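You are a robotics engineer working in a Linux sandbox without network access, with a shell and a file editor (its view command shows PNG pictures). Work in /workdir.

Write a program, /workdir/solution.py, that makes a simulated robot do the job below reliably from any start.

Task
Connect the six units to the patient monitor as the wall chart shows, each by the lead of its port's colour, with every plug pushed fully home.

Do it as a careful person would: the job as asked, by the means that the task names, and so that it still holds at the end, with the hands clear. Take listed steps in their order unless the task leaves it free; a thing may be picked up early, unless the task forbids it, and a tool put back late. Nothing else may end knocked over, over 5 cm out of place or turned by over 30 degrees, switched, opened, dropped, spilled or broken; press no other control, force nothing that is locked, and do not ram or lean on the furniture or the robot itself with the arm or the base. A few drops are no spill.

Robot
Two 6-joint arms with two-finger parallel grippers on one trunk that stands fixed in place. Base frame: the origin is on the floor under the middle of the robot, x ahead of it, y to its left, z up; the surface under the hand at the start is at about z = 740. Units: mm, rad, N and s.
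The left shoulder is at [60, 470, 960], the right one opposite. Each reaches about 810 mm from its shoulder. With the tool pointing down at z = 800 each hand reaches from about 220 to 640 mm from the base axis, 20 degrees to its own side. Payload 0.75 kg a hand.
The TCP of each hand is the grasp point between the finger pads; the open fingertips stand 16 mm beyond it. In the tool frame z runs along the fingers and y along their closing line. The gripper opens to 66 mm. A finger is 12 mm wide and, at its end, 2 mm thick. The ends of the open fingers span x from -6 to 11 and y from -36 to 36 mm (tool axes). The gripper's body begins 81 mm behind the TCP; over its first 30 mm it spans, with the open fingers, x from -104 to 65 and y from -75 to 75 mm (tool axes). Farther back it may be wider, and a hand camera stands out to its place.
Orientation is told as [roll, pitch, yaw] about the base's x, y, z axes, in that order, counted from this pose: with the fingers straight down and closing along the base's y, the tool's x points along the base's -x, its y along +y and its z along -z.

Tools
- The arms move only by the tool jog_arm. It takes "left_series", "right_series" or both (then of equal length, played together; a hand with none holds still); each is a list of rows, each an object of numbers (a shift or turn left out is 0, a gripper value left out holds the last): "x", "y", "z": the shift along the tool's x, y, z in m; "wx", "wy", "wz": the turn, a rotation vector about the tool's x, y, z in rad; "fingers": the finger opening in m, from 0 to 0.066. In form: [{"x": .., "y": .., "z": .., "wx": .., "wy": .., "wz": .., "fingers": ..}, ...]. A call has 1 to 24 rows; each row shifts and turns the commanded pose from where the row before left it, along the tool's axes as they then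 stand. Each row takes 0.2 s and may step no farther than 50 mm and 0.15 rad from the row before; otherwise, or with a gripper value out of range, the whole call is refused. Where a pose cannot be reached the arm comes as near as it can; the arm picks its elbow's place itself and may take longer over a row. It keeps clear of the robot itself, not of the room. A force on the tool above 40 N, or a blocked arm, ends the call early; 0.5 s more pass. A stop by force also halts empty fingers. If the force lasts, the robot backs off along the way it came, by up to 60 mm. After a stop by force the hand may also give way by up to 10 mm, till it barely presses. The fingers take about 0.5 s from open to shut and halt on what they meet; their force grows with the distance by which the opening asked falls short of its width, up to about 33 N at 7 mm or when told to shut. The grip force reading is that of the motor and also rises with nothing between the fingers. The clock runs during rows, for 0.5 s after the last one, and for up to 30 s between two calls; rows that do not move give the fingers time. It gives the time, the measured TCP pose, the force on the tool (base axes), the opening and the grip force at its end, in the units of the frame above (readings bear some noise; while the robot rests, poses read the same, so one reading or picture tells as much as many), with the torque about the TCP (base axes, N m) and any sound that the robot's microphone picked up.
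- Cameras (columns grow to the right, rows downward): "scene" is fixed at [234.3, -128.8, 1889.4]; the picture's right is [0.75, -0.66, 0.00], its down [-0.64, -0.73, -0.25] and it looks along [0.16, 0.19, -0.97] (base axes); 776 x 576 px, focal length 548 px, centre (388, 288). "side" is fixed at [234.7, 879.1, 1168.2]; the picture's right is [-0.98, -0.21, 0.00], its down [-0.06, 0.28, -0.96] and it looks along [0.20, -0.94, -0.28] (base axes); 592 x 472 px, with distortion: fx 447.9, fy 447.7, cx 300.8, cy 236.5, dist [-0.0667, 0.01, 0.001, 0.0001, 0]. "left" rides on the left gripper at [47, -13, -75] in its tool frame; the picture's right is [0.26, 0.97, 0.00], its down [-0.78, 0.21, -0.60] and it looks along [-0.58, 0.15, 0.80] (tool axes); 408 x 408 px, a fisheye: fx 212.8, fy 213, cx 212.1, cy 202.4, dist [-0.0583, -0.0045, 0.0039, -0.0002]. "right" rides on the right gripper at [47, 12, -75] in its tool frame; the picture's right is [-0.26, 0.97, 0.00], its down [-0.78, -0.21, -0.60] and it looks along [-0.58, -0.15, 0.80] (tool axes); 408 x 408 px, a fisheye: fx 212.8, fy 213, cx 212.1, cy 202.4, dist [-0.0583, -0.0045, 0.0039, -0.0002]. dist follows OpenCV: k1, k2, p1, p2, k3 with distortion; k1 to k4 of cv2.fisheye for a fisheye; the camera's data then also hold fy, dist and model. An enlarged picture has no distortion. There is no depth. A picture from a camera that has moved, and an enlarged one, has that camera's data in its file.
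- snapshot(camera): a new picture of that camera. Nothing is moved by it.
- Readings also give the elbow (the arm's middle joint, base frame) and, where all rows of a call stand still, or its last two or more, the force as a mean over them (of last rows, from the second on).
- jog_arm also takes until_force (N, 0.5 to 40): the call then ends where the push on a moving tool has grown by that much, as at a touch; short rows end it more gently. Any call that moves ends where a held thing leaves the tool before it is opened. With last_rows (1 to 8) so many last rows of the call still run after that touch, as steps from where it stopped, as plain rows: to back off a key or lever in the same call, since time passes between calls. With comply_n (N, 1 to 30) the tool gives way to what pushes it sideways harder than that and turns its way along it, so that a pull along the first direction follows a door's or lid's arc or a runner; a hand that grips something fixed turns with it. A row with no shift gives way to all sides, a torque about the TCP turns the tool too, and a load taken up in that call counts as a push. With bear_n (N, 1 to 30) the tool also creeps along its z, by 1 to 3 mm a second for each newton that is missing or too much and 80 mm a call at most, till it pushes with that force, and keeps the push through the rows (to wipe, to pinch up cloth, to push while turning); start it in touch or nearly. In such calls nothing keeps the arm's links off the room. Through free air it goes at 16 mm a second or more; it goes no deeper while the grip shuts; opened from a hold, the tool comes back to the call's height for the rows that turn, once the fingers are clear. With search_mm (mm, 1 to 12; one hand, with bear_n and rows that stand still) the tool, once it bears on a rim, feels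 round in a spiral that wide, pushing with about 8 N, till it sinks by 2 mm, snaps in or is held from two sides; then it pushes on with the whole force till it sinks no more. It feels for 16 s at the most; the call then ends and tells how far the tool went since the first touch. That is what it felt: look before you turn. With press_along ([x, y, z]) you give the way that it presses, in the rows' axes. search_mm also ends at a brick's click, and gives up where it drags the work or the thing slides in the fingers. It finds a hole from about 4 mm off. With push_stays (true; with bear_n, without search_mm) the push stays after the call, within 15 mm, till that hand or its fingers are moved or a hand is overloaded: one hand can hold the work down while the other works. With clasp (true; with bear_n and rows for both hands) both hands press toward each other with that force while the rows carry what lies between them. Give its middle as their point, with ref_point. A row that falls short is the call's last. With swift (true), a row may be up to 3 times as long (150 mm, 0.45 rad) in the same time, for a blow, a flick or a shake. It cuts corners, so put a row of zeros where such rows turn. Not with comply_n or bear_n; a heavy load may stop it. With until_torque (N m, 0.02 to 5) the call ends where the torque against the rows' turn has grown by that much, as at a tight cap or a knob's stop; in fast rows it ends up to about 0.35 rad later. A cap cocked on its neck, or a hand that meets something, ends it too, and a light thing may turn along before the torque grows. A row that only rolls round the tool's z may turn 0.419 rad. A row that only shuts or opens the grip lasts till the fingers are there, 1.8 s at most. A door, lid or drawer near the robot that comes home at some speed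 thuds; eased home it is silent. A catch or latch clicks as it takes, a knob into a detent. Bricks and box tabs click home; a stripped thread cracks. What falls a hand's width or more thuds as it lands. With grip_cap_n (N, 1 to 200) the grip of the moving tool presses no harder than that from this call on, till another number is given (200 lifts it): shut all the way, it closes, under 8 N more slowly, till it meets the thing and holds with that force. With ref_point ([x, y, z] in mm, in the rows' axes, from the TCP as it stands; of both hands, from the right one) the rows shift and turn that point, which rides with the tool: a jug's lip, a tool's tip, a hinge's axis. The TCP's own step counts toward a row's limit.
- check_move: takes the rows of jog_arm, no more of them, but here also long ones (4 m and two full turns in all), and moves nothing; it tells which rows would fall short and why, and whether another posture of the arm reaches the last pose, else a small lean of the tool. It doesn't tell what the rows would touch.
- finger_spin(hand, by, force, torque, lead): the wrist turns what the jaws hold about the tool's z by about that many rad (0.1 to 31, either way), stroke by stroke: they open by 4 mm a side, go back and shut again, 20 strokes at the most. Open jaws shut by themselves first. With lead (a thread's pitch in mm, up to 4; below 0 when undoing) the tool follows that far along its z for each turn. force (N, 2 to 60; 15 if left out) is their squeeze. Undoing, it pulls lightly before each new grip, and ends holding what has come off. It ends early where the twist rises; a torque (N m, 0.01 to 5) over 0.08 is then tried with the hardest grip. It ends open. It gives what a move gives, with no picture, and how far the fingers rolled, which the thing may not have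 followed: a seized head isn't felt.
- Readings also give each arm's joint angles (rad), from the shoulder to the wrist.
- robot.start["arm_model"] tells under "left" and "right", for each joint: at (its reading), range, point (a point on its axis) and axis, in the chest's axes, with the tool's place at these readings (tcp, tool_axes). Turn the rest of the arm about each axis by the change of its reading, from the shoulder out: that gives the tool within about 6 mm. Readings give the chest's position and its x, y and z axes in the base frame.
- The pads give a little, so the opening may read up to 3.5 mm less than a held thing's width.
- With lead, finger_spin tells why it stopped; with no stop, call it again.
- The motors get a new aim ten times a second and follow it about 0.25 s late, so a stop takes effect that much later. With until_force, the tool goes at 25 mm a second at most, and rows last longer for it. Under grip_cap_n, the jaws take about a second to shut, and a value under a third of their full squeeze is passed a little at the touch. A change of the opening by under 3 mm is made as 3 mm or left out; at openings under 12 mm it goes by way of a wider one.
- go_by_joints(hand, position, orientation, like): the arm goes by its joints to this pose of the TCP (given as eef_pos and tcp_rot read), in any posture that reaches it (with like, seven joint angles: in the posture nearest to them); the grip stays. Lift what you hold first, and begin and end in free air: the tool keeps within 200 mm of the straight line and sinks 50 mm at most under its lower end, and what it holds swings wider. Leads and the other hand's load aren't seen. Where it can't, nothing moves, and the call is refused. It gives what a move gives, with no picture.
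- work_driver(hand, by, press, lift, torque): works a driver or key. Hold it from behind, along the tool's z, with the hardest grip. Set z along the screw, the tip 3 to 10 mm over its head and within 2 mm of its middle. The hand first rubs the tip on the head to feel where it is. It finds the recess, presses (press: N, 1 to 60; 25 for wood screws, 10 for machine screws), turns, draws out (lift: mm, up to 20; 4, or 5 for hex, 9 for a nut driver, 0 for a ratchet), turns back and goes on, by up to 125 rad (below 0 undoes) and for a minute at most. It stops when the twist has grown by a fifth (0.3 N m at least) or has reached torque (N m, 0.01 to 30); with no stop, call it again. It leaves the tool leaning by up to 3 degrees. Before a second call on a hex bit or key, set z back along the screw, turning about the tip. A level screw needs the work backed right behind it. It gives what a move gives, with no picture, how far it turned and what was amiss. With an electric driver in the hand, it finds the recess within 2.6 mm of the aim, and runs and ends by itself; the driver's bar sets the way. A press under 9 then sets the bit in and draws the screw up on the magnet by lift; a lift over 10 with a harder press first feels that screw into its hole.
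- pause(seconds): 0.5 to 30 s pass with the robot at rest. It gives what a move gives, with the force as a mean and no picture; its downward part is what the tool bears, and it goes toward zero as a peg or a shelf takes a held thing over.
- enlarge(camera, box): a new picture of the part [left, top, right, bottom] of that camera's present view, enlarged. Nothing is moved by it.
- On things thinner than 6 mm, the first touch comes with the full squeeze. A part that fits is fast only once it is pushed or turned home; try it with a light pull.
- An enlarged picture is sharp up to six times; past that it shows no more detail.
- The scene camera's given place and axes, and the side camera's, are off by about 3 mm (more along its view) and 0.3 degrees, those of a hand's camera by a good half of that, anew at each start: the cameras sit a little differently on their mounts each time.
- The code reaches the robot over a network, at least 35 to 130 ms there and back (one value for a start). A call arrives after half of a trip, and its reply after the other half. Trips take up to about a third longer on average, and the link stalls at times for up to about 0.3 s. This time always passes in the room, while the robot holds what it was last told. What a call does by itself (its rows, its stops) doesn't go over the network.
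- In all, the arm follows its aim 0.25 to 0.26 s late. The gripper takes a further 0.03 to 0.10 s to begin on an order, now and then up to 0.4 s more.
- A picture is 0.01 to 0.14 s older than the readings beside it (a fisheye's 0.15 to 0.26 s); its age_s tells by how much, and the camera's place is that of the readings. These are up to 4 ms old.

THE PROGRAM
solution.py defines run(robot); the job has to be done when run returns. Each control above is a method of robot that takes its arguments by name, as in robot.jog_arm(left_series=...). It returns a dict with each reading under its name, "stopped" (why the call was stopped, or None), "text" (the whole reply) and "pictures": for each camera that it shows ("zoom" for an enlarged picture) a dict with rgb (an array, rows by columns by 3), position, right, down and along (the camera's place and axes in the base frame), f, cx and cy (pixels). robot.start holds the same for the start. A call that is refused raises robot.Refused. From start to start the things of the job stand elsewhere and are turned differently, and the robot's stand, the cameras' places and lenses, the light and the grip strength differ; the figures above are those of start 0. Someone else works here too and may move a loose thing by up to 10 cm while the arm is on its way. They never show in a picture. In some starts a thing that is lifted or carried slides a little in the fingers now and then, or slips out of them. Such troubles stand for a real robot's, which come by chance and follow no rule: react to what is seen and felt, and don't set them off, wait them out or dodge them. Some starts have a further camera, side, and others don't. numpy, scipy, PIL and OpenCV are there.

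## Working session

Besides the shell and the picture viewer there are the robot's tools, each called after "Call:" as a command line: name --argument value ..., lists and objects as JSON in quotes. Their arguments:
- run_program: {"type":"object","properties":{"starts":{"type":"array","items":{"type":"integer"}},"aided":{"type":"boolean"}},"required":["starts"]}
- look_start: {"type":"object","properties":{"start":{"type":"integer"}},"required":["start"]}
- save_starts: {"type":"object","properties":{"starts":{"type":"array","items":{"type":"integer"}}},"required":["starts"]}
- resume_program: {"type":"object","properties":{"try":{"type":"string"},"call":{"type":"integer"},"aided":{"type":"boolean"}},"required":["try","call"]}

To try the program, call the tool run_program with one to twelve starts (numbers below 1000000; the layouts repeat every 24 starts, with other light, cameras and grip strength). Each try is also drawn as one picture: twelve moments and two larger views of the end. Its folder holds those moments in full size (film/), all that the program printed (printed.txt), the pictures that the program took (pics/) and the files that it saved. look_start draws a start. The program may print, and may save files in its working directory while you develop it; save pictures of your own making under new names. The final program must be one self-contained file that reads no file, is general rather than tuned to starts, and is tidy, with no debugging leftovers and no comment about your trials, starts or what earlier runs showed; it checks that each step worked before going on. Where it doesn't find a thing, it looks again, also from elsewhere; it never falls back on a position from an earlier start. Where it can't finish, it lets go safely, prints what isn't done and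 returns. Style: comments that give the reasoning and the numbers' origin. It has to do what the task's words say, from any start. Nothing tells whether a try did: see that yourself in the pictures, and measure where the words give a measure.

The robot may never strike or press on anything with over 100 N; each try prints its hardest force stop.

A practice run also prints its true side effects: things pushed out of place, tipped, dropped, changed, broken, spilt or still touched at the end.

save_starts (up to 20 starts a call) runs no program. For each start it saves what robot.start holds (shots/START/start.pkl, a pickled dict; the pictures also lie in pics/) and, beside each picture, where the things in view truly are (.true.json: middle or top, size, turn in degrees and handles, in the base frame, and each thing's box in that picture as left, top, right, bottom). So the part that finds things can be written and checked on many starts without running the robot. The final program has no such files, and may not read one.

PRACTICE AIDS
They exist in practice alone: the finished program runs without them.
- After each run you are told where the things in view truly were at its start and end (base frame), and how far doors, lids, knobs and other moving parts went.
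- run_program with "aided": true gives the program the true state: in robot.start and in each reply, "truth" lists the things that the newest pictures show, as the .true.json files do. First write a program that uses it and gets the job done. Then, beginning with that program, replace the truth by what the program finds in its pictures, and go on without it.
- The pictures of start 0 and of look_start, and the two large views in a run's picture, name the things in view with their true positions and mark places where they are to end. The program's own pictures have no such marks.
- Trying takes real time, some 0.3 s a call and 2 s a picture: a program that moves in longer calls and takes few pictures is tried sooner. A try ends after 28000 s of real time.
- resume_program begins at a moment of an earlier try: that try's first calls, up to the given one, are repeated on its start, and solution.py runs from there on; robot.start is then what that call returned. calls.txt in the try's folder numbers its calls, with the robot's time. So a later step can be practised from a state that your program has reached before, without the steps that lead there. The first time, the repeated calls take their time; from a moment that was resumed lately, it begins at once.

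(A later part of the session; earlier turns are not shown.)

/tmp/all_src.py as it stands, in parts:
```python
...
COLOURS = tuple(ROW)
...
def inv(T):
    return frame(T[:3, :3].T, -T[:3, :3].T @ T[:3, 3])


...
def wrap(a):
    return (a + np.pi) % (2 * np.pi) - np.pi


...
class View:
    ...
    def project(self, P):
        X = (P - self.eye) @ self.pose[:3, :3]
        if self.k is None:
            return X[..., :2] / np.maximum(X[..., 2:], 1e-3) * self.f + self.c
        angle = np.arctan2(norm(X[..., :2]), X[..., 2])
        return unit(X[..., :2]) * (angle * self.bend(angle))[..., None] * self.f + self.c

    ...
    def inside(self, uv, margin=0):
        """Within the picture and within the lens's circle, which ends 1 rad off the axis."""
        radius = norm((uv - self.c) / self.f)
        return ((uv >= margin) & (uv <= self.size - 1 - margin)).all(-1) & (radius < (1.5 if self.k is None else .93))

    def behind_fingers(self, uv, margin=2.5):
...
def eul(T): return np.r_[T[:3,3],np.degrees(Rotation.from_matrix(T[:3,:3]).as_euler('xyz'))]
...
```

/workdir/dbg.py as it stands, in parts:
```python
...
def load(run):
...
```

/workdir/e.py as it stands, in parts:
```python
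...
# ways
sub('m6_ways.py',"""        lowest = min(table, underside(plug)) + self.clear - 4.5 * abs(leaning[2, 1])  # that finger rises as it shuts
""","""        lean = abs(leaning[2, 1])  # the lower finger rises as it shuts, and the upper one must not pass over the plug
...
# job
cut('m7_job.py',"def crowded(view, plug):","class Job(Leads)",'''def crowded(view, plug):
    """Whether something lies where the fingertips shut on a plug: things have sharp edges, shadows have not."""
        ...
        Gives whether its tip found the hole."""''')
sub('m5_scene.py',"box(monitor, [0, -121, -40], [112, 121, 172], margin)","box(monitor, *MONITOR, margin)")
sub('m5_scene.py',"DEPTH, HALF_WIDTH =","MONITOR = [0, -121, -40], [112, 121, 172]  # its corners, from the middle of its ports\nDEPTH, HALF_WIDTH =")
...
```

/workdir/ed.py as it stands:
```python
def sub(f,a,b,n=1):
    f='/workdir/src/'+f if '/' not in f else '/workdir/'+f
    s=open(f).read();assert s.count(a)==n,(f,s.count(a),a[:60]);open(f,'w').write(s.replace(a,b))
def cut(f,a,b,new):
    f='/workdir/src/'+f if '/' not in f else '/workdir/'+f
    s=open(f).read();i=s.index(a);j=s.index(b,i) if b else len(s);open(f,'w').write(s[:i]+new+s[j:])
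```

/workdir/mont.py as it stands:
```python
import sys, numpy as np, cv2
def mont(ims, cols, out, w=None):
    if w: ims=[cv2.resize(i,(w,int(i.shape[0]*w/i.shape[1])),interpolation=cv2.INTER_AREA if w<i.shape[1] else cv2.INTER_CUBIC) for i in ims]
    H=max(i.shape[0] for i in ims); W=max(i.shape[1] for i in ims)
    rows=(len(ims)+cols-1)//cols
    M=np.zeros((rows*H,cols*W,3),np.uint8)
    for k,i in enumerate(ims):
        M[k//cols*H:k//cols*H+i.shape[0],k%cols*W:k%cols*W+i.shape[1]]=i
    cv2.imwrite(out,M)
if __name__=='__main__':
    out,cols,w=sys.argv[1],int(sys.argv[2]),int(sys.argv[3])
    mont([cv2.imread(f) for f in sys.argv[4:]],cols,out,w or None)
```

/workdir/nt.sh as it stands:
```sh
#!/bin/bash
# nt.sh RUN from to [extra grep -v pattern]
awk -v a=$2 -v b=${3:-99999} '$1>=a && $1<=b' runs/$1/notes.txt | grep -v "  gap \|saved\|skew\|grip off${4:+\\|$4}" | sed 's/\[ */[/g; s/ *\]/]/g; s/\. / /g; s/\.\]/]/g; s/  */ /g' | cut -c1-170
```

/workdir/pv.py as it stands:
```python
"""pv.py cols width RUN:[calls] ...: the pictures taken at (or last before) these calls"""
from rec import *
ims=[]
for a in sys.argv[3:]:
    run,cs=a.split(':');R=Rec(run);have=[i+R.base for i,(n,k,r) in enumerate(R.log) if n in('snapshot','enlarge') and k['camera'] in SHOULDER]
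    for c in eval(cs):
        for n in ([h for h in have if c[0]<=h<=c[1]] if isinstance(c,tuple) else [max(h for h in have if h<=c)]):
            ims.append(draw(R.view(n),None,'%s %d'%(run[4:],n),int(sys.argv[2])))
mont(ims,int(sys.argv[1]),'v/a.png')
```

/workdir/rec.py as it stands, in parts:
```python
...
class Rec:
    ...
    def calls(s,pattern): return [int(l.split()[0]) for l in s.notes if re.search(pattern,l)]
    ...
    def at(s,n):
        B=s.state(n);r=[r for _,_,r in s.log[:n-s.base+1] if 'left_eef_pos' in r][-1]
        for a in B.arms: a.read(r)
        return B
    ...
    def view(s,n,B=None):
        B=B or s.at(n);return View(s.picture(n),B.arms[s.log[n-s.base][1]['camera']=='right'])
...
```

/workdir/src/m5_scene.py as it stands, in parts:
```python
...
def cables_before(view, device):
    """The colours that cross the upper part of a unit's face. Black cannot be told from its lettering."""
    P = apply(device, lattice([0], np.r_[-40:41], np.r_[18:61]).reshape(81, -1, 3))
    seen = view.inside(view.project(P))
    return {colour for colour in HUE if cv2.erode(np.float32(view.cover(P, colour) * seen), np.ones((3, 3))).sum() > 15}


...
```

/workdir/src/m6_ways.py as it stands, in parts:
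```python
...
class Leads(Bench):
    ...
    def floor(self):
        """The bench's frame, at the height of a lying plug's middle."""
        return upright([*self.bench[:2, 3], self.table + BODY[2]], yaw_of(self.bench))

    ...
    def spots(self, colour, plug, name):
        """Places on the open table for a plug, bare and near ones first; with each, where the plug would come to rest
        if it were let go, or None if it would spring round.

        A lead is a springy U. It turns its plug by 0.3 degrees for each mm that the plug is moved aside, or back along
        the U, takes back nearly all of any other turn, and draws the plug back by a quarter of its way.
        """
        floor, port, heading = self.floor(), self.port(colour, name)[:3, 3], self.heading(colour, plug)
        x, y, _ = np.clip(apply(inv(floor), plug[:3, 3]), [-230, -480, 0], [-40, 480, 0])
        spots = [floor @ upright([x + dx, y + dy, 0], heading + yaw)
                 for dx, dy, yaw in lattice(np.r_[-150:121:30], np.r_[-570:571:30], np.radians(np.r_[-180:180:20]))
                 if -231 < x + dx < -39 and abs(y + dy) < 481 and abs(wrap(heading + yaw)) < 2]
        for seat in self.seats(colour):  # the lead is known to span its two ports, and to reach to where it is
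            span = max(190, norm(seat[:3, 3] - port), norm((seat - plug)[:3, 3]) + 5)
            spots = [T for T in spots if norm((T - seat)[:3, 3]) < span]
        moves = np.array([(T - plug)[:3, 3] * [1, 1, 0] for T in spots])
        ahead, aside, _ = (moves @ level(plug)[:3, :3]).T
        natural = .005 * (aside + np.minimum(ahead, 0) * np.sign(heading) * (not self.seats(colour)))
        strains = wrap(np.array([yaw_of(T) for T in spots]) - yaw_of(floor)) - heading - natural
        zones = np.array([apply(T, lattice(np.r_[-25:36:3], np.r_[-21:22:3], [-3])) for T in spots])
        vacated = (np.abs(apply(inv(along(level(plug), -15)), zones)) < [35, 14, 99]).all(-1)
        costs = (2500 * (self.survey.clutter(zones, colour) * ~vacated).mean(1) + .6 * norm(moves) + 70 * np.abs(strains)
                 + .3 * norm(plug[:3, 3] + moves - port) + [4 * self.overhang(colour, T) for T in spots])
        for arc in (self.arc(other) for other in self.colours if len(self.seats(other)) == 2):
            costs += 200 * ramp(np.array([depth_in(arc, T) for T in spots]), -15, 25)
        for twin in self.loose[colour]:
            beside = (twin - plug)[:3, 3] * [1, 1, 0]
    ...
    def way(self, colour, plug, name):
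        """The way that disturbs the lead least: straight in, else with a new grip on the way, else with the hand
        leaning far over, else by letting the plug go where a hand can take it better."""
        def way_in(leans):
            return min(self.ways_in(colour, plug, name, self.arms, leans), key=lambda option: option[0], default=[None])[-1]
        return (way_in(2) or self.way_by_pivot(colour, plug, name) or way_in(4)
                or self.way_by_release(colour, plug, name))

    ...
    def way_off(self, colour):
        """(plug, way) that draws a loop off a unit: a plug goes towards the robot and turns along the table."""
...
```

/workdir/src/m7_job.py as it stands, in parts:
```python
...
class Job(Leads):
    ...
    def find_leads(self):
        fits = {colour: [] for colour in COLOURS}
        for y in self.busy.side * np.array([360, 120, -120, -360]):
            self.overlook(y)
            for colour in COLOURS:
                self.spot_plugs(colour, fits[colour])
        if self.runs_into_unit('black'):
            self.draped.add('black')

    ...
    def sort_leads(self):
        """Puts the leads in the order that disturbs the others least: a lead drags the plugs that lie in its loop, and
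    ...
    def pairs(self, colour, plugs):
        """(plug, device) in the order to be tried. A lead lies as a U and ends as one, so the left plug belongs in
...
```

```bash
cd /workdir && python3 - <<'E'
from ed import *
sub('m5_scene.py',"    seen = view.inside(view.project(P))\n    return {colour","    seen = view.inside(view.project(P)) & ~view.behind_fingers(view.project(P))\n    return {colour")
E
cat > t36.py <<'E'
from rec import *
import time
def show(B,w):
    F=inv(B.floor());return w and (w.arm.hand,np.round(w.grip).astype(int).tolist(),'' if w.spot is None else eul(F@w.spot)[[0,1,5]].round().astype(int).tolist(),'pivot' if w.then else '' if w.spot is None else 'RELEASE')
for s in eval(sys.argv[1]):
    R=Rec('039_start%d'%s);B=R.at(R.calls('ORDER')[0]);B.backed=B.devices['monitor'];B.draped={30:{'green'},37:{'green'},41:{'green'},39:{'red'}}.get(s,set())
    B.sort_leads();F=inv(B.floor());print(s%24,[c[:3] for c in B.colours])
    for c in B.draped:
        t=time.time();plug,w=B.way_off(c);print('   off',c,eul(F@plug)[[0,1,5]].round(),show(B,w),'%.0fs'%(time.time()-t))
    for c in B.colours:
        if not B.loose[c]: continue
        t=time.time();plug,name=B.pairs(c,B.loose[c])[0];w=B.way(c,plug,name)
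        print('  ',c[:3],name[:3],eul(F@plug)[[0,1,5]].round(),*(show(B,w) or ['NONE']),'%.0fs'%(time.time()-t),flush=True)
E
export OMP_NUM_THREADS=1; (python3 t36.py "[24,30,33,37]" > /tmp/a1 2>&1 &  python3 t36.py "[39,41,42,26]" > /tmp/a2 2>&1; wait); cat /tmp/a1 /tmp/a2
```

```text
0 ['ora', 'yel', 'bla', 'gre', 'blu', 'red']
   ora ora [-99. -17. -94.] right [-25, 0, 0, 6] [-129, -287, -94] pivot 2s
   yel mon [-157.   53.  108.] left [20, 0, 0, 6] [-157, 53, 68] pivot 2s
   bla mon [ -74. -424. -102.] right [0, 0, 12, 6] [-74, -424, -62] pivot 1s
   gre mon [-165. -316.  -61.] right [20, 0, 0, 6] [-135, -16, 59] RELEASE 1s
   blu mon [-83. 278.  80.] left [45, 0, 0, 1]   0s
   red mon [-172.  275.   92.] left [45, 0, 0, 1]   0s
6 ['ora', 'yel', 'gre', 'bla', 'blu', 'red']
   off green [ -73. -494. -112.] ('right', [20, 0, 0, 6], [-193, -480, -72], 'RELEASE') 2s
   ora ora [-96.  38. -79.] left [35, 0, 0, 1]   0s
   yel yel [-256.  -58.  125.] left [0, 0, 20, 6] [-200, -88, 85] pivot 1s
   gre mon [ -73. -494. -112.] right [20, 0, 0, 6] [-103, -150, -52] RELEASE 1s
   bla mon [-100. -338.  -71.] right [45, 0, 0, 1]   0s
   blu mon [-111.  347.  107.] left [45, 0, 0, 1]   0s
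   red mon [-117.  468.   66.] left [45, 0, 0, 1]   0s
9 ['ora', 'yel', 'blu', 'red', 'bla', 'gre']
   ora ora [-99.  34. -75.] right [0, 0, 0, 6] [-99, -56, -75] pivot 2s
   yel mon [-187.   85.   94.] right [45, 0, 0, 1]   0s
   blu mon [-109.  300.   80.] left [45, 0, 0, 6] [-79, -30, -40] RELEASE 1s
   red mon [-214.  293.   94.] left [0, 0, 12, 6] [-184, 263, 74] pivot 1s
   bla mon [-104. -272. -106.] right [20, 0, 0, 6] [-104, -272, -86] pivot 2s
   gre mon [-185. -383.  -93.] right [45, 0, 0, 1]   0s
13 ['ora', 'yel', 'bla', 'gre', 'blu', 'red']
   off green [-104. -461. -124.] ('right', [20, 0, 0, 6], [-224, -461, -84], 'RELEASE') 1s
   ora mon [ -65.  -74. -105.] right [0, 0, 20, 6] [-65, -134, -45] pivot 2s
   yel yel [-244.  -45.   76.] left [0, 0, 0, 6] [-230, 45, 76] pivot 1s
   bla mon [ -85. -371.  -75.] right [45, 0, 0, 1]   0s
   gre mon [-104. -461. -124.] right [20, 0, 0, 6] [-104, -461, -104] pivot 1s
   blu mon [-97. 301.  59.] left [45, 0, 0, 1]   0s
   red mon [-183.  249.   74.] left [45, 0, 0, 1]   0s
15 ['yel', 'ora', 'gre', 'bla', 'blu', 'red']
Traceback (most recent call last):
  File "/workdir/t36.py", line 9, in <module>
    t=time.time();plug,w=B.way_off(c);print('   off',c,eul(F@plug)[[0,1,5]].round(),show(B,w),'%.0fs'%(time.time()-t))
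                         ~~~~~~~~~^^^
  File "/tmp/all_src.py", line 1660, in way_off
    raise Trouble(f'the {colour} lead cannot be drawn off the unit that it lies on')
rec.Trouble: the red lead cannot be drawn off the unit that it lies on
```

```bash
cd /workdir && export OMP_NUM_THREADS=1; ./nt.sh 039_start39 40 110 | grep "fit red\|TROUBLE" | head; python3 - <<'E'
from rec import *
R=Rec('039_start39');B=R.at(R.calls('ORDER')[0]);B.backed=None;F=inv(B.floor())
for c in COLOURS: print(c,[eul(F@T).round() for T in B.loose[c]],eul(F@B.devices[c]).round())
E
python3 t36.py "[41,42,26]"
```

```text
54 fit red 10 0.00 [581, 513, 748, 0, 0, 132]
54 fit red 11 0.00 [556, 419, 747, 0, 1, -88]
54 fit red 12 0.00 [551, 477, 749, 0, -2, 90]
55 fit red 15 0.00 [595, 376, 749, 0, -1, -39]
55 fit red 12 0.00 [568, 430, 749, 0, -1, 95]
56 fit red 10 0.00 [582, 513, 748, 0, 0, 131]
56 fit red 16 0.00 [557, 419, 747, 0, 0, -85]
56 fit red 12 0.00 [544, 489, 748, 0, 0, 98]
57 fit red 12 0.00 [557, 459, 749, 0, -1, 92]
57 fit red 14 0.00 [596, 375, 750, 0, -2, -39]
yellow [array([-170.,   49.,   -5.,   -1.,    4.,   85.]), array([-217.,   56.,    8.,    6.,  -25.,   84.])] [ -3. 175.  33.   0.   0.  -2.]
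red [] [ -2. 393.  33.   0.   0.   1.]
blue [array([-95., 357.,  -1.,   1.,   0.,  61.]), array([-135.,  379.,   -2.,   -0.,    1.,   61.])] [-10. 290.  33.   0.   0.  -5.]
green [array([-210., -297.,   -0.,    1.,    5.,  -98.]), array([-165., -303.,    0.,   -3.,    1.,  -99.])] [  -3. -291.   33.    0.    0.   -2.]
black [array([-113., -416.,   -0.,   -0.,   -1.,  -70.]), array([ -69., -401.,   -1.,    0.,   -1.,  -70.])] [ -10. -378.   33.    0.    0.  -21.]
orange [array([-147., -100.,   -2.,   -0.,    1.,  -88.]), array([-104.,  -92.,    7.,   -2.,    5.,  -87.])] [  -6. -181.   33.    0.    0.  -11.]
17 ['ora', 'yel', 'blu', 'red', 'bla', 'gre']
   off green [ -85. -499. -120.] ('right', [20, 0, 0, 6], [-205, -450, -80], 'RELEASE') 2s
   ora ora [-117.   48.  -98.] right [0, 0, 0, 6] [-117, -162, -78] pivot 2s
   yel yel [-244.  -66.  115.] right [45, 0, 0, 1]   0s
   blu mon [-42. 267.  87.] left [0, 1, -28, 6] [-72, 57, 27] RELEASE 2s
   red mon [-70. 489.  43.] NONE 1s
   bla mon [-101. -337.  -93.] right [45, 0, 0, 1]   0s
   gre mon [-216. -470. -100.] right [45, 0, 0, 1]   0s
18 ['ora', 'yel', 'bla', 'gre', 'blu', 'red']
   ora ora [-113.   85. -116.] left [20, 0, 0, 6] [-203, -95, -96] RELEASE 1s
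   yel yel [-221.   -9.  107.] left [-25, 0, 0, 6] [-221, -9, 87] pivot 1s
   bla mon [ -52. -418. -111.] right [0, 0, 12, 6] [-52, -418, -51] pivot 1s
   gre mon [-182. -307. -121.] right [0, 0, 0, 6] [-92, -97, -61] RELEASE 1s
   blu mon [-82. 333. 102.] left [0, 0, -12, 6] [-82, 333, 82] pivot 1s
   red mon [-135.  447.   79.] left [45, 0, 0, 1]   0s
2 ['ora', 'yel', 'blu', 'red', 'bla', 'gre']
   ora ora [-123.    8. -111.] right [0, 0, 0, 6] [-123, 8, -71] pivot 2s
   yel yel [-243.  -99.  128.] right [45, 0, 0, 1]   0s
   blu mon [-94. 422.  85.] left [45, 0, 0, 1]   0s
   red mon [-202.  307.  108.] left [0, 0, 12, 6] [-172, 277, 88] pivot 1s
   bla mon [ -74. -318.  -69.] right [45, 0, 0, 1]   0s
   gre mon [-182. -389. -115.] right [45, 0, 0, 1]   0s
```

```bash
cd /workdir && export OMP_NUM_THREADS=1; python3 - <<'E'
from ed import *
sub('m6_ways.py',"""        strains = wrap(np.array""","""        trailing = np.arctan2(aside * np.sign(natural), ahead) % (2 * np.pi) + .01
        natural = trailing * np.tanh(natural / trailing)
        strains = wrap(np.array""")
sub('m6_ways.py',"""or back along
        the U, takes back nearly all of any other turn, and draws the plug back by a quarter of its way.""","""or back along
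        the U, until it trails behind it. It takes back nearly all of any other turn, and a quarter of the way.""")
E
python3 t36.py "[41,24,30,33]" | grep "RELEASE\|NONE"; python3 pv.py 4 400 "039_start39:[(52,57)]"; cat shots/15/pics/*scene*.true.json | python3 -c "
import json,sys
for t in json.load(sys.stdin)['things']:
    if 'red' in t['name']: print(t)"
```

```text
   off green [ -85. -499. -120.] ('right', [20, 0, 0, 6], [-205, -450, -80], 'RELEASE') 2s
   blu mon [-42. 267.  87.] left [0, 1, -28, 6] [-72, 57, 27] RELEASE 1s
   red mon [-70. 489.  43.] left [20, 0, 0, 6] [-160, 60, -77] RELEASE 1s
   gre mon [-165. -316.  -61.] right [20, 0, 0, 6] [-135, -16, 39] RELEASE 2s
   off green [ -73. -494. -112.] ('right', [20, 0, 0, 6], [-193, -480, -72], 'RELEASE') 2s
   gre mon [ -73. -494. -112.] right [20, 0, 0, 6] [-103, -150, -52] RELEASE 1s
   blu mon [-109.  300.   80.] left [45, 0, 0, 6] [-49, 0, -20] RELEASE 1s
{'name': 'red lead', 'centre': [574.0, 432.0, 799.0], 'corners': [[528.0, 501.0, 747.0], [574.0, 351.0, 823.0], [574.0, 351.0, 828.0], [570.0, 520.0, 747.0]], 'top_z': 873.0, 'box': [281, 106, 338, 159]}
{'name': 'red plug', 'centre': [519.0, 521.0, 747.0], 'size': [18.0, 14.0, 49.0], 'yaw': 25.0, 'tilt': 90, 'foot_top_z': [740.0, 754.0], 'box': [260, 129, 281, 141]}
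{'name': 'red plug', 'centre': [561.0, 540.0, 747.0], 'size': [18.0, 14.0, 49.0], 'yaw': 25.0, 'tilt': 90, 'foot_top_z': [740.0, 754.0], 'box': [267, 112, 288, 124]}
```

View /workdir/v/a.png

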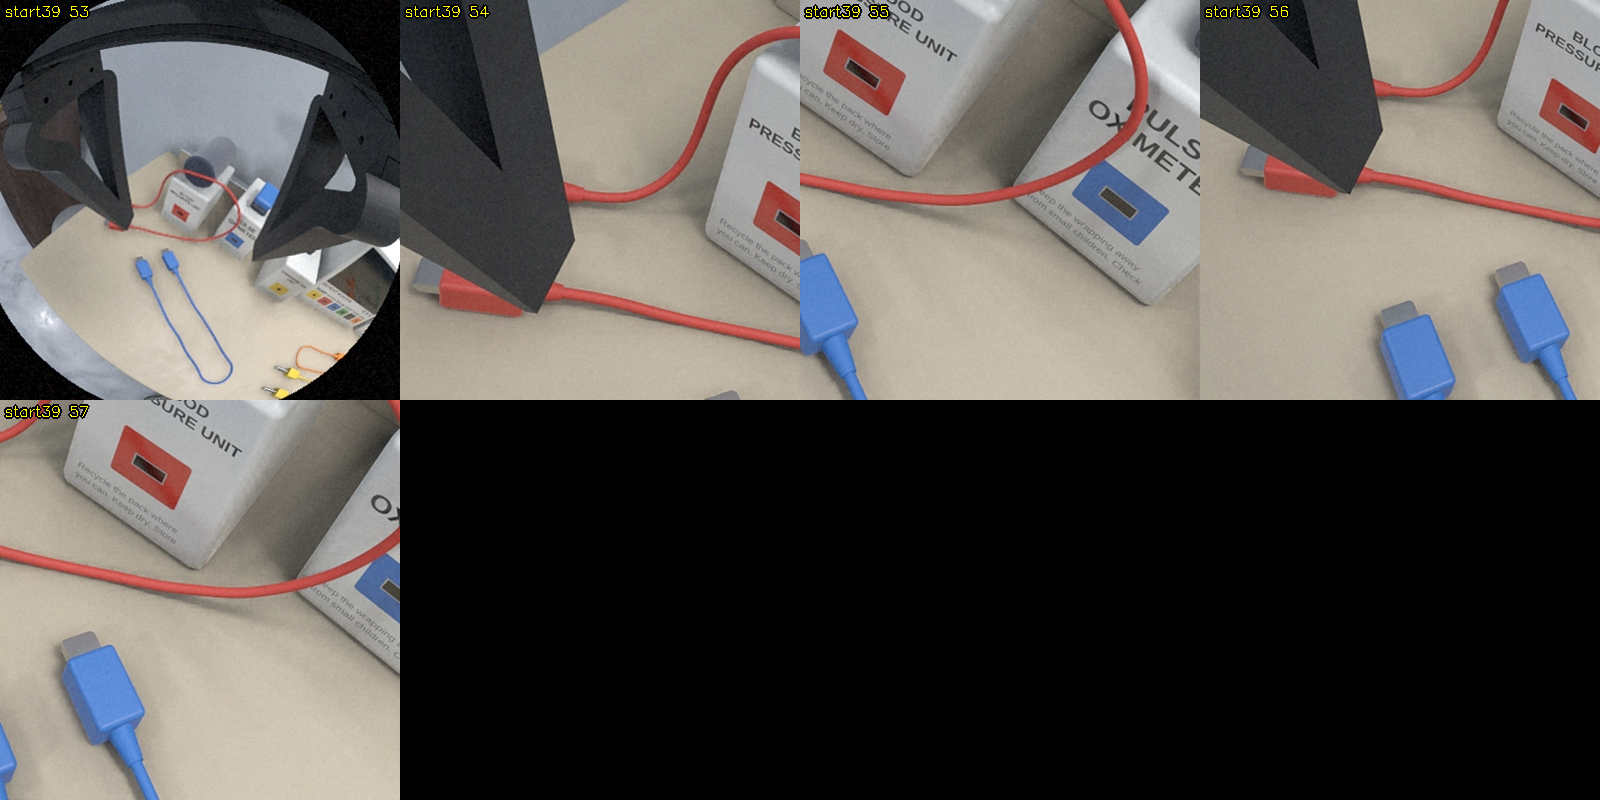

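```bash
cd /workdir && python3 - <<'E'
from ed import *
sub('m7_job.py',"np.array([360, 120, -120, -360])","np.array([440, 240, 0, -240, -440])")
E
python3 build.py common e11
```

```text
2299 lines
```

Call:
run_program --starts '[57,59,60,62,63,64,65,67,68,69,70,71]'

```text
start 57: the program ran to its end; ended at 1127 s after 811 calls; force stops 3, the hardest at 45 N; side effects: pm heat is still touched; pm yellow lead is still touched; picture: runs/040_start57/film.png
truly, at the start (base frame, mm): red lead middle [293.0, 111.0, 743.0]; red plug middle [212.0, 201.0, 747.0], turned 16.0 degrees; red plug middle [256.0, 213.0, 747.0], turned 16.0 degrees; blue lead middle [347.0, 138.0, 773.0]; blue plug middle [312.0, 239.0, 747.0], turned 0.0 degrees; blue plug middle [358.0, 238.0, 747.0], turned 0.0 degrees; yellow lead middle [320.0, -78.0, 743.0]; yellow plug middle [274.0, 14.0, 747.0], turned 14.0 degrees; yellow plug middle [319.0, 25.0, 747.0], turned 14.0 degrees; orange lead middle [398.0, 74.0, 744.0]; orange plug middle [421.0, -27.0, 747.0], turned -154.0 degrees; orange plug middle [462.0, -7.0, 747.0], turned -154.0 degrees; green lead middle [371.0, -320.0, 743.0]; green plug middle [366.0, -450.0, 747.0], turned -172.0 degrees; green plug middle [412.0, -443.0, 747.0], turned -172.0 degrees; black lead middle [463.0, -177.0, 743.0]
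truly, at the end (base frame, mm): red lead middle [323.0, 76.0, 743.0]; red plug middle [212.0, 201.0, 747.0], turned 19.0 degrees; red plug middle [398.0, 158.0, 747.0], turned -23.0 degrees; blue lead middle [365.0, 156.0, 769.0]; blue plug middle [318.0, 322.0, 753.0], turned -112.0 degrees; blue plug middle [437.0, 148.0, 784.0], turned -106.0 degrees; yellow lead middle [369.0, 287.0, 770.0]; yellow plug middle [420.0, 316.0, 780.0], turned -109.0 degrees; yellow plug middle [472.0, 213.0, 784.0], turned -110.0 degrees; orange lead middle [416.0, -49.0, 765.0]; orange plug middle [537.0, -151.0, 780.0], turned -120.0 degrees; orange plug middle [411.0, 44.0, 784.0], turned -110.0 degrees; green lead middle [371.0, -320.0, 743.0]; green plug middle [366.0, -450.0, 747.0], turned -172.0 degrees; green plug middle [412.0, -443.0, 747.0], turned -172.0 degrees; black lead middle [432.0, -172.0, 743.0]
402 the fingers shut on 2 mm, not on the blue plug alone
435 the left arm was stopped: stopped in row 6 (left hand): the force on the tool passed its limit at 43 N (the readings are from after the stop); the commanded pose is now the measured one
459 the left arm was stopped: stopped in row 12 (left hand): the force on the tool passed its limit at 45 N (the readings are from after the stop); the commanded pose is now the measured one
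585 the blue plug is not seen in the fingers
608 the left arm was stopped: stopped in row 13 (left hand): the force on the tool passed its limit at 42 N (the readings are from after the stop); the commanded pose is now the measured one
709 the blue plug is not seen in the fingers
787 the blue plug is no longer where it was
810 something lies under the fingers
home 5 set()
calls 811 real 3311 s, in calls 3189 s

start 59: the program ran to its end; ended at 1131 s after 815 calls; force stops 1, the hardest at 40 N; side effects: none; picture: runs/040_start59/film.png
truly, at the start (base frame, mm): red lead middle [216.0, 163.0, 743.0]; red plug middle [211.0, 305.0, 747.0], turned -7.0 degrees; red plug middle [256.0, 299.0, 747.0], turned -7.0 degrees; blue lead middle [337.0, 207.0, 743.0]; blue plug middle [339.0, 334.0, 747.0], turned -11.0 degrees; blue plug middle [384.0, 325.0, 747.0], turned -11.0 degrees; yellow lead middle [282.0, -100.0, 743.0]; yellow plug middle [280.0, 3.0, 747.0], turned -11.0 degrees; yellow plug middle [325.0, -6.0, 747.0], turned -11.0 degrees; orange lead middle [345.0, -43.0, 743.0]; orange plug middle [381.0, -140.0, 747.0], turned -146.0 degrees; orange plug middle [419.0, -114.0, 747.0], turned -146.0 degrees; green lead middle [413.0, -431.0, 743.0]; green plug middle [453.0, -536.0, 747.0], turned -173.0 degrees; green plug middle [499.0, -531.0, 747.0], turned -173.0 degrees; black lead middle [430.0, -269.0, 743.0]
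truly, at the end (base frame, mm): red lead middle [366.0, 162.0, 760.0]; red plug middle [447.0, 343.0, 780.0], turned -84.0 degrees; red plug middle [497.0, 10.0, 780.0], turned -85.0 degrees; blue lead middle [380.0, 92.0, 760.0]; blue plug middle [464.0, 237.0, 780.0], turned -81.0 degrees; blue plug middle [502.0, -26.0, 780.0], turned -86.0 degrees; yellow lead middle [399.0, 81.0, 763.0]; yellow plug middle [487.0, 147.0, 780.0], turned -80.0 degrees; yellow plug middle [502.0, 46.0, 780.0], turned -82.0 degrees; orange lead middle [437.0, -191.0, 761.0]; orange plug middle [539.0, -234.0, 780.0], turned -91.0 degrees; orange plug middle [528.0, -132.0, 780.0], turned -82.0 degrees; green lead middle [430.0, -221.0, 763.0]; green plug middle [548.0, -334.0, 780.0], turned -83.0 degrees; green plug middle [509.0, -63.0, 780.0], turned -80.0 degrees; black lead middle [429.0, -279.0, 758.0]
40 the right arm was stopped: out of reach
295 the fingers shut on 19 mm, not on the orange plug alone
508 a move of the left arm was refused: it found no way there; nothing moved
531 a move of the left arm was refused: it found no way there; nothing moved
602 the left arm was stopped: out of reach
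home 12 set()
calls 813 real 2801 s, in calls 2703 s

start 60: the program ran to its end; ended at 1140 s after 785 calls; force stops 0; side effects: none; picture: runs/040_start60/film.png
truly, at the start (base frame, mm): red lead middle [301.0, 169.0, 744.0]; red plug middle [221.0, 284.0, 747.0], turned 23.0 degrees; red plug middle [262.0, 308.0, 747.0], turned 20.0 degrees; blue lead middle [299.0, 164.0, 745.0]; blue plug middle [322.0, 290.0, 747.0], turned -26.0 degrees; blue plug middle [368.0, 272.0, 747.0], turned -19.0 degrees; yellow lead middle [300.0, -73.0, 743.0]; yellow plug middle [254.0, 19.0, 747.0], turned 14.0 degrees; yellow plug middle [299.0, 30.0, 747.0], turned 14.0 degrees; orange lead middle [396.0, 113.0, 743.0]; orange plug middle [399.0, 9.0, 747.0], turned -166.0 degrees; orange plug middle [443.0, 21.0, 747.0], turned -166.0 degrees; green lead middle [366.0, -235.0, 743.0]; green plug middle [342.0, -363.0, 747.0], turned 180.0 degrees; green plug middle [388.0, -363.0, 747.0], turned 180.0 degrees; black lead middle [465.0, -164.0, 743.0]
truly, at the end (base frame, mm): red lead middle [389.0, 215.0, 764.0]; red plug middle [443.0, 403.0, 780.0], turned -81.0 degrees; red plug middle [495.0, 67.0, 781.0], turned -82.0 degrees; blue lead middle [401.0, 146.0, 758.0]; blue plug middle [460.0, 292.0, 780.0], turned -81.0 degrees; blue plug middle [501.0, 31.0, 780.0], turned -82.0 degrees; yellow lead middle [415.0, 128.0, 761.0]; yellow plug middle [482.0, 189.0, 780.0], turned -69.0 degrees; yellow plug middle [500.0, 104.0, 780.0], turned -81.0 degrees; orange lead middle [439.0, -131.0, 762.0]; orange plug middle [541.0, -160.0, 780.0], turned -81.0 degrees; orange plug middle [528.0, -74.0, 780.0], turned -81.0 degrees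; green lead middle [426.0, -157.0, 762.0]; green plug middle [549.0, -275.0, 780.0], turned -78.0 degrees; green plug middle [509.0, -4.0, 780.0], turned -80.0 degrees; black lead middle [431.0, -219.0, 760.0]
337 no loose yellow plug was found
362 no loose yellow plug was found
home 12 set()
calls 785 real 2909 s, in calls 2781 s

start 62: the program ran to its end; ended at 1103 s after 786 calls; force stops 0; side effects: none; picture: runs/040_start62/film.png
truly, at the start (base frame, mm): red lead middle [248.0, 255.0, 743.0]; red plug middle [248.0, 398.0, 747.0], turned -9.0 degrees; red plug middle [294.0, 390.0, 747.0], turned -9.0 degrees; blue lead middle [449.0, 233.0, 743.0]; blue plug middle [384.0, 343.0, 747.0], turned 20.0 degrees; blue plug middle [427.0, 359.0, 747.0], turned 20.0 degrees; yellow lead middle [333.0, -136.0, 744.0]; yellow plug middle [318.0, -28.0, 747.0], turned -5.0 degrees; yellow plug middle [384.0, -47.0, 747.0], turned -12.0 degrees; orange lead middle [430.0, -3.0, 743.0]; orange plug middle [438.0, -106.0, 747.0], turned -162.0 degrees; orange plug middle [482.0, -92.0, 747.0], turned -162.0 degrees; green lead middle [351.0, -186.0, 745.0]; green plug middle [362.0, -308.0, 747.0], turned -153.0 degrees; green plug middle [403.0, -310.0, 747.0], turned -171.0 degrees; black lead middle [444.0, -237.0, 745.0]
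truly, at the end (base frame, mm): red lead middle [383.0, 206.0, 760.0]; red plug middle [459.0, 389.0, 780.0], turned -68.0 degrees; red plug middle [526.0, 79.0, 780.0], turned -80.0 degrees; blue lead middle [402.0, 136.0, 760.0]; blue plug middle [481.0, 281.0, 780.0], turned -68.0 degrees; blue plug middle [534.0, 44.0, 780.0], turned -79.0 degrees; yellow lead middle [467.0, 97.0, 771.0]; yellow plug middle [512.0, 197.0, 780.0], turned -76.0 degrees; yellow plug middle [530.0, 116.0, 780.0], turned -78.0 degrees; orange lead middle [479.0, -118.0, 762.0]; orange plug middle [583.0, -148.0, 780.0], turned -57.0 degrees; orange plug middle [565.0, -60.0, 780.0], turned -78.0 degrees; green lead middle [508.0, -94.0, 775.0]; green plug middle [543.0, 9.0, 780.0], turned -78.0 degrees; green plug middle [598.0, -266.0, 780.0], turned -81.0 degrees; black lead middle [476.0, -208.0, 760.0]
304 the fingers shut on 18 mm, not on the yellow plug alone
616 the right arm cannot follow a line
home 12 set()
calls 786 real 3161 s, in calls 3032 s

start 63: the program ran to its end; ended at 1685 s after 1086 calls; force stops 0; side effects: none; picture: runs/040_start63/film.png
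truly, at the start (base frame, mm): red lead middle [574.0, 432.0, 799.0]; red plug middle [519.0, 521.0, 747.0], turned 25.0 degrees; red plug middle [561.0, 541.0, 747.0], turned 25.0 degrees; blue lead middle [414.0, 327.0, 743.0]; blue plug middle [472.0, 440.0, 747.0], turned -37.0 degrees; blue plug middle [508.0, 413.0, 747.0], turned -37.0 degrees; yellow lead middle [345.0, 39.0, 743.0]; yellow plug middle [347.0, 142.0, 747.0], turned -14.0 degrees; yellow plug middle [391.0, 131.0, 747.0], turned -14.0 degrees; orange lead middle [424.0, 61.0, 743.0]; orange plug middle [389.0, -36.0, 747.0], turned 173.0 degrees; orange plug middle [435.0, -42.0, 747.0], turned 173.0 degrees; green lead middle [330.0, -103.0, 743.0]; green plug middle [297.0, -215.0, 747.0], turned 163.0 degrees; green plug middle [341.0, -229.0, 747.0], turned 163.0 degrees; black lead middle [398.0, -203.0, 743.0]
truly, at the end (base frame, mm): red lead middle [464.0, 284.0, 770.0]; red plug middle [595.0, 438.0, 779.0], turned -98.0 degrees; red plug middle [543.0, 103.0, 781.0], turned -99.0 degrees; blue lead middle [458.0, 220.0, 760.0]; blue plug middle [576.0, 341.0, 780.0], turned -102.0 degrees; blue plug middle [538.0, 67.0, 780.0], turned -100.0 degrees; yellow lead middle [468.0, 190.0, 761.0]; yellow plug middle [571.0, 216.0, 780.0], turned -99.0 degrees; yellow plug middle [559.0, 137.0, 780.0], turned -99.0 degrees; orange lead middle [428.0, -69.0, 761.0]; orange plug middle [513.0, -136.0, 780.0], turned -107.0 degrees; orange plug middle [531.0, -41.0, 780.0], turned -99.0 degrees; green lead middle [411.0, -87.0, 756.0]; green plug middle [492.0, -242.0, 780.0], turned -101.0 degrees; green plug middle [534.0, 31.0, 780.0], turned -98.0 degrees; black lead middle [414.0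, -144.0, 764.0]
209 the fingers shut on 13 mm, not on the yellow plug alone
home 12 set()
calls 1086 real 3877 s, in calls 3603 s

start 64: the program ran to its end; ended at 954 s after 697 calls; force stops 1, the hardest at 50 N; side effects: none; picture: runs/040_start64/film.png
truly, at the start (base frame, mm): red lead middle [261.0, 370.0, 743.0]; red plug middle [286.0, 511.0, 747.0], turned -19.0 degrees; red plug middle [329.0, 496.0, 747.0], turned -19.0 degrees; blue lead middle [351.0, 234.0, 743.0]; blue plug middle [312.0, 331.0, 747.0], turned 39.0 degrees; blue plug middle [348.0, 360.0, 747.0], turned 39.0 degrees; yellow lead middle [320.0, -68.0, 743.0]; yellow plug middle [266.0, 20.0, 747.0], turned 19.0 degrees; yellow plug middle [309.0, 35.0, 747.0], turned 20.0 degrees; orange lead middle [402.0, 103.0, 743.0]; orange plug middle [396.0, 0.0, 747.0], turned -170.0 degrees; orange plug middle [442.0, 8.0, 747.0], turned -170.0 degrees; green lead middle [245.0, -114.0, 743.0]; green plug middle [275.0, -241.0, 747.0], turned -156.0 degrees; green plug middle [317.0, -222.0, 747.0], turned -156.0 degrees; black lead middle [386.0, -231.0, 743.0]
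truly, at the end (base frame, mm): red lead middle [342.0, 251.0, 762.0]; red plug middle [426.0, 433.0, 781.0], turned -82.0 degrees; red plug middle [471.0, 99.0, 780.0], turned -83.0 degrees; blue lead middle [364.0, 196.0, 761.0]; blue plug middle [440.0, 331.0, 780.0], turned -82.0 degrees; blue plug middle [474.0, 64.0, 780.0], turned -86.0 degrees; yellow lead middle [373.0, 169.0, 761.0]; yellow plug middle [461.0, 232.0, 780.0], turned -78.0 degrees; yellow plug middle [476.0, 136.0, 780.0], turned -83.0 degrees; orange lead middle [408.0, -95.0, 764.0]; orange plug middle [510.0, -123.0, 780.0], turned -82.0 degrees; orange plug middle [500.0, -43.0, 780.0], turned -82.0 degrees; green lead middle [393.0, -116.0, 760.0]; green plug middle [516.0, -231.0, 779.0], turned -83.0 degrees; green plug middle [482.0, 27.0, 780.0], turned -82.0 degrees; black lead middle [395.0, -170.0, 756.0]
431 the right arm was stopped: stopped (right hand): the force on the tool passed its limit at 50 N (the readings are from after the stop); the commanded pose is now the measured one
home 12 set()
calls 697 real 2478 s, in calls 2390 s

start 65: the program ran to its end; ended at 989 s after 676 calls; force stops 0; side effects: none; picture: runs/040_start65/film.png
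truly, at the start (base frame, mm): red lead middle [413.0, 241.0, 743.0]; red plug middle [456.0, 377.0, 747.0], turned -27.0 degrees; red plug middle [497.0, 356.0, 747.0], turned -27.0 degrees; blue lead middle [465.0, 26.0, 746.0]; blue plug middle [473.0, 149.0, 747.0], turned -10.0 degrees; blue plug middle [519.0, 142.0, 747.0], turned -10.0 degrees; yellow lead middle [328.0, -243.0, 743.0]; yellow plug middle [274.0, -155.0, 747.0], turned 19.0 degrees; yellow plug middle [318.0, -140.0, 747.0], turned 19.0 degrees; orange lead middle [460.0, 19.0, 743.0]; orange plug middle [413.0, -73.0, 747.0], turned 166.0 degrees; orange plug middle [457.0, -84.0, 747.0], turned 166.0 degrees; green lead middle [438.0, -519.0, 790.0]; green plug middle [352.0, -582.0, 747.0], turned 144.0 degrees; green plug middle [390.0, -609.0, 747.0], turned 144.0 degrees; black lead middle [392.0, -303.0, 743.0]
truly, at the end (base frame, mm): red lead middle [413.0, 241.0, 743.0]; red plug middle [456.0, 377.0, 747.0], turned -27.0 degrees; red plug middle [497.0, 356.0, 747.0], turned -27.0 degrees; blue lead middle [412.0, -38.0, 750.0]; blue plug middle [491.0, 66.0, 780.0], turned -23.0 degrees; blue plug middle [493.0, -129.0, 747.0], turned -118.0 degrees; yellow lead middle [468.0, -29.0, 776.0]; yellow plug middle [534.0, 35.0, 780.0], turned -79.0 degrees; yellow plug middle [532.0, -28.0, 780.0], turned -96.0 degrees; orange lead middle [410.0, -248.0, 765.0]; orange plug middle [500.0, -312.0, 780.0], turned -97.0 degrees; orange plug middle [512.0, -207.0, 780.0], turned -96.0 degrees; green lead middle [293.0, -484.0, 758.0]; green plug middle [365.0, -586.0, 747.0], turned -146.0 degrees; green plug middle [266.0, -597.0, 747.0], turned 177.0 degrees; black lead middle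 [392.0, -303.0, 743.0]
390 the right arm was stopped: stopped in row 3 (right hand): the held thing left the tool; the commanded pose is now the measured one
403 the yellow plug lies out of reach
439 the yellow plug lies out of reach
551 the blue plug lies out of reach
559 the blue plug lies out of reach
621 the blue port of the blue unit was not found
632 the blue port of the blue unit was not found
675 the blue port of the blue unit was not found
home 5 set()
calls 676 real 2437 s, in calls 2304 s

start 67: the program ran to its end; ended at 1259 s after 904 calls; force stops 0; side effects: none; picture: runs/040_start67/film.png
truly, at the start (base frame, mm): red lead middle [396.0, 439.0, 743.0]; red plug middle [367.0, 579.0, 747.0], turned 2.0 degrees; red plug middle [413.0, 581.0, 747.0], turned 2.0 degrees; blue lead middle [409.0, 279.0, 744.0]; blue plug middle [391.0, 405.0, 747.0], turned -2.0 degrees; blue plug middle [437.0, 404.0, 747.0], turned -2.0 degrees; yellow lead middle [330.0, 43.0, 743.0]; yellow plug middle [304.0, 143.0, 747.0], turned 2.0 degrees; yellow plug middle [350.0, 144.0, 747.0], turned 2.0 degrees; orange lead middle [468.0, 239.0, 743.0]; orange plug middle [427.0, 144.0, 747.0], turned 170.0 degrees; orange plug middle [473.0, 136.0, 747.0], turned 170.0 degrees; green lead middle [294.0, -182.0, 743.0]; green plug middle [313.0, -311.0, 747.0], turned -161.0 degrees; green plug middle [357.0, -296.0, 747.0], turned -161.0 degrees; black lead middle [414.0, -52.0, 743.0]
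truly, at the end (base frame, mm): red lead middle [401.0, 340.0, 760.0]; red plug middle [500.0, 509.0, 781.0], turned -90.0 degrees; red plug middle [518.0, 181.0, 780.0], turned -88.0 degrees; blue lead middle [410.0, 274.0, 760.0]; blue plug middle [507.0, 413.0, 780.0], turned -86.0 degrees; blue plug middle [520.0, 145.0, 780.0], turned -89.0 degrees; yellow lead middle [426.0, 259.0, 763.0]; yellow plug middle [519.0, 318.0, 780.0], turned -80.0 degrees; yellow plug middle [527.0, 217.0, 780.0], turned -87.0 degrees; orange lead middle [440.0, -14.0, 766.0]; orange plug middle [539.0, -59.0, 780.0], turned -88.0 degrees; orange plug middle [535.0, 37.0, 780.0], turned -87.0 degrees; green lead middle [424.0, -31.0, 760.0]; green plug middle [535.0, -151.0, 780.0], turned -87.0 degrees; green plug middle [523.0, 109.0, 780.0], turned -87.0 degrees; black lead middle [425.0, -80.0, 755.0]
30 the monitor was not found
375 something lies under the fingers
553 the green plug is not seen in the fingers
591 the green plug is not seen in the fingers
625 the left arm was stopped: stopped in row 6 (left hand): the arm was blocked; the commanded pose is now the measured one
home 12 set()
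calls 904 real 3146 s, in calls 3011 s

start 68: the program ran to its end; ended at 1107 s after 738 calls; force stops 0; side effects: none; picture: runs/040_start68/film.png
truly, at the start (base frame, mm): red lead middle [438.0, 262.0, 743.0]; red plug middle [485.0, 393.0, 747.0], turned -22.0 degrees; red plug middle [528.0, 376.0, 747.0], turned -22.0 degrees; blue lead middle [443.0, 147.0, 743.0]; blue plug middle [485.0, 267.0, 747.0], turned -30.0 degrees; blue plug middle [525.0, 244.0, 747.0], turned -30.0 degrees; yellow lead middle [293.0, -103.0, 743.0]; yellow plug middle [284.0, 0.0, 747.0], turned -8.0 degrees; yellow plug middle [330.0, -7.0, 747.0], turned -8.0 degrees; orange lead middle [450.0, -28.0, 743.0]; orange plug middle [370.0, -93.0, 747.0], turned 143.0 degrees; orange plug middle [407.0, -121.0, 747.0], turned 143.0 degrees; green lead middle [285.0, -420.0, 743.0]; green plug middle [292.0, -535.0, 747.0], turned 172.0 degrees; green plug middle [338.0, -541.0, 747.0], turned 172.0 degrees; black lead middle [391.0, -277.0, 743.0]
truly, at the end (base frame, mm): red lead middle [452.0, 161.0, 760.0]; red plug middle [597.0, 288.0, 780.0], turned -103.0 degrees; red plug middle [523.0, -22.0, 780.0], turned -104.0 degrees; blue lead middle [441.0, 91.0, 760.0]; blue plug middle [574.0, 190.0, 780.0], turned -103.0 degrees; blue plug middle [515.0, -57.0, 780.0], turned -104.0 degrees; yellow lead middle [452.0, 28.0, 763.0]; yellow plug middle [551.0, 72.0, 780.0], turned -86.0 degrees; yellow plug middle [542.0, 10.0, 780.0], turned -103.0 degrees; orange lead middle [410.0, -196.0, 762.0]; orange plug middle [473.0, -266.0, 780.0], turned -110.0 degrees; orange plug middle [501.0, -165.0, 780.0], turned -103.0 degrees; green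 lead middle [378.0, -212.0, 760.0]; green plug middle [444.0, -365.0, 780.0], turned -105.0 degrees; green plug middle [509.0, -93.0, 780.0], turned -102.0 degrees; black lead middle [386.0, -270.0, 764.0]
359 the left arm was stopped: stopped in row 6 (left hand): the held thing left the tool; the commanded pose is now the measured one
home 12 set()
calls 738 real 2855 s, in calls 2724 s

start 69: the program ran to its end; ended at 896 s after 654 calls; force stops 0; side effects: none; picture: runs/040_start69/film.png
truly, at the start (base frame, mm): red lead middle [315.0, 138.0, 743.0]; red plug middle [247.0, 263.0, 747.0], turned 5.0 degrees; red plug middle [292.0, 267.0, 747.0], turned 5.0 degrees; blue lead middle [398.0, 162.0, 743.0]; blue plug middle [374.0, 288.0, 747.0], turned 1.0 degrees; blue plug middle [420.0, 288.0, 747.0], turned 1.0 degrees; yellow lead middle [319.0, -65.0, 743.0]; yellow plug middle [302.0, 37.0, 747.0], turned -3.0 degrees; yellow plug middle [348.0, 34.0, 747.0], turned -3.0 degrees; orange lead middle [412.0, 33.0, 745.0]; orange plug middle [416.0, -70.0, 747.0], turned -165.0 degrees; orange plug middle [460.0, -58.0, 747.0], turned -165.0 degrees; green lead middle [327.0, -304.0, 743.0]; green plug middle [361.0, -429.0, 747.0], turned -154.0 degrees; green plug middle [403.0, -409.0, 747.0], turned -154.0 degrees; black lead middle [464.0, -168.0, 743.0]
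truly, at the end (base frame, mm): red lead middle [392.0, 187.0, 760.0]; red plug middle [466.0, 382.0, 780.0], turned -71.0 degrees; red plug middle [523.0, 58.0, 780.0], turned -82.0 degrees; blue lead middle [406.0, 139.0, 758.0]; blue plug middle [486.0, 286.0, 780.0], turned -80.0 degrees; blue plug middle [529.0, 23.0, 780.0], turned -82.0 degrees; yellow lead middle [425.0, 106.0, 769.0]; yellow plug middle [511.0, 176.0, 780.0], turned -71.0 degrees; yellow plug middle [528.0, 95.0, 780.0], turned -81.0 degrees; orange lead middle [465.0, -134.0, 765.0]; orange plug middle [569.0, -158.0, 780.0], turned -81.0 degrees; orange plug middle [557.0, -82.0, 780.0], turned -81.0 degrees; green lead middle [452.0, -159.0, 761.0]; green plug middle [578.0, -270.0, 780.0], turned -81.0 degrees; green plug middle [537.0, -13.0, 780.0], turned -80.0 degrees; black lead middle [463.0, -226.0, 755.0]
home 12 set()
calls 654 real 2427 s, in calls 2329 s

start 70: the program ran to its end; ended at 1290 s after 871 calls; force stops 1, the hardest at 40 N; side effects: none; picture: runs/040_start70/film.png
truly, at the start (base frame, mm): red lead middle [357.0, 277.0, 744.0]; red plug middle [253.0, 376.0, 747.0], turned 37.0 degrees; red plug middle [290.0, 401.0, 747.0], turned 33.0 degrees; blue lead middle [368.0, 415.0, 743.0]; blue plug middle [319.0, 533.0, 747.0], turned 12.0 degrees; blue plug middle [364.0, 543.0, 747.0], turned 12.0 degrees; yellow lead middle [326.0, 105.0, 743.0]; yellow plug middle [317.0, 208.0, 747.0], turned -8.0 degrees; yellow plug middle [363.0, 201.0, 747.0], turned -8.0 degrees; orange lead middle [399.0, 263.0, 743.0]; orange plug middle [430.0, 166.0, 747.0], turned -149.0 degrees; orange plug middle [471.0, 188.0, 747.0],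 turned -148.0 degrees; green lead middle [375.0, -13.0, 743.0]; green plug middle [357.0, -142.0, 747.0], turned -178.0 degrees; green plug middle [403.0, -140.0, 747.0], turned -178.0 degrees; black lead middle [437.0, -123.0, 743.0]
truly, at the end (base frame, mm): red lead middle [448.0, 327.0, 778.0]; red plug middle [437.0, 553.0, 780.0], turned -69.0 degrees; red plug middle [511.0, 242.0, 780.0], turned -76.0 degrees; blue lead middle [387.0, 310.0, 761.0]; blue plug middle [460.0, 460.0, 780.0], turned -75.0 degrees; blue plug middle [519.0, 208.0, 780.0], turned -78.0 degrees; yellow lead middle [442.0, 269.0, 771.0]; yellow plug middle [492.0, 367.0, 780.0], turned -76.0 degrees; yellow plug middle [513.0, 280.0, 780.0], turned -77.0 degrees; orange lead middle [500.0, 96.0, 777.0]; orange plug middle [573.0, 5.0, 780.0], turned -84.0 degrees; orange plug middle [553.0, 105.0, 780.0], turned -78.0 degrees; green lead middle [458.0, 20.0, 761.0]; green plug middle [589.0, -98.0, 780.0], turned -84.0 degrees; green plug middle [529.0, 173.0, 780.0], turned -77.0 degrees; black lead middle [516.0, -30.0, 770.0]
215 something lies under the fingers
343 something lies under the fingers
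366 something lies under the fingers
home 12 set()
calls 871 real 3205 s, in calls 3080 s

start 71: the program ran to its end; ended at 1864 s after 1109 calls; force stops 0; side effects: none; picture: runs/040_start71/film.png
truly, at the start (base frame, mm): red lead middle [373.0, 430.0, 747.0]; red plug middle [309.0, 555.0, 747.0], turned 13.0 degrees; red plug middle [354.0, 565.0, 747.0], turned 13.0 degrees; blue lead middle [335.0, 361.0, 743.0]; blue plug middle [279.0, 476.0, 747.0], turned 16.0 degrees; blue plug middle [323.0, 489.0, 747.0], turned 16.0 degrees; yellow lead middle [325.0, 4.0, 743.0]; yellow plug middle [285.0, 99.0, 747.0], turned 10.0 degrees; yellow plug middle [330.0, 107.0, 747.0], turned 10.0 degrees; orange lead middle [335.0, 205.0, 743.0]; orange plug middle [392.0, 119.0, 747.0], turned -133.0 degrees; orange plug middle [424.0, 153.0, 747.0], turned -133.0 degrees; green lead middle [349.0, -180.0, 743.0]; green plug middle [381.0, -305.0, 747.0], turned -155.0 degrees; green plug middle [423.0, -286.0, 747.0], turned -155.0 degrees; black lead middle [473.0, -95.0, 743.0]
truly, at the end (base frame, mm): red lead middle [407.0, 213.0, 767.0]; red plug middle [429.0, 313.0, 751.0], turned -26.0 degrees; red plug middle [373.0, 349.0, 751.0], turned 1.0 degrees; blue lead middle [369.0, 239.0, 760.0]; blue plug middle [443.0, 388.0, 780.0], turned -77.0 degrees; blue plug middle [500.0, 138.0, 780.0], turned -78.0 degrees; yellow lead middle [393.0, 207.0, 762.0]; yellow plug middle [476.0, 269.0, 780.0], turned -61.0 degrees; yellow plug middle [494.0, 210.0, 780.0], turned -77.0 degrees; orange lead middle [450.0, -37.0, 766.0]; orange plug middle [556.0, -66.0, 780.0], turned -77.0 degrees; orange plug middle [534.0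, 34.0, 780.0], turned -77.0 degrees; green lead middle [438.0, -47.0, 757.0]; green plug middle [568.0, -159.0, 780.0], turned -78.0 degrees; green plug middle [510.0, 102.0, 780.0], turned -77.0 degrees; black lead middle [507.0, -172.0, 743.0]
50 the cameras find no place to look from
53 the cameras find no place to look from
Not done: the red lead is not home in the monitor.
Not done: the red lead is not home in the red unit.
Not done: the black lead is not home in the monitor.
Not done: the black lead is not home in the black unit.
home 8 set()
calls 1109 real 4078 s, in calls 3597 s
```

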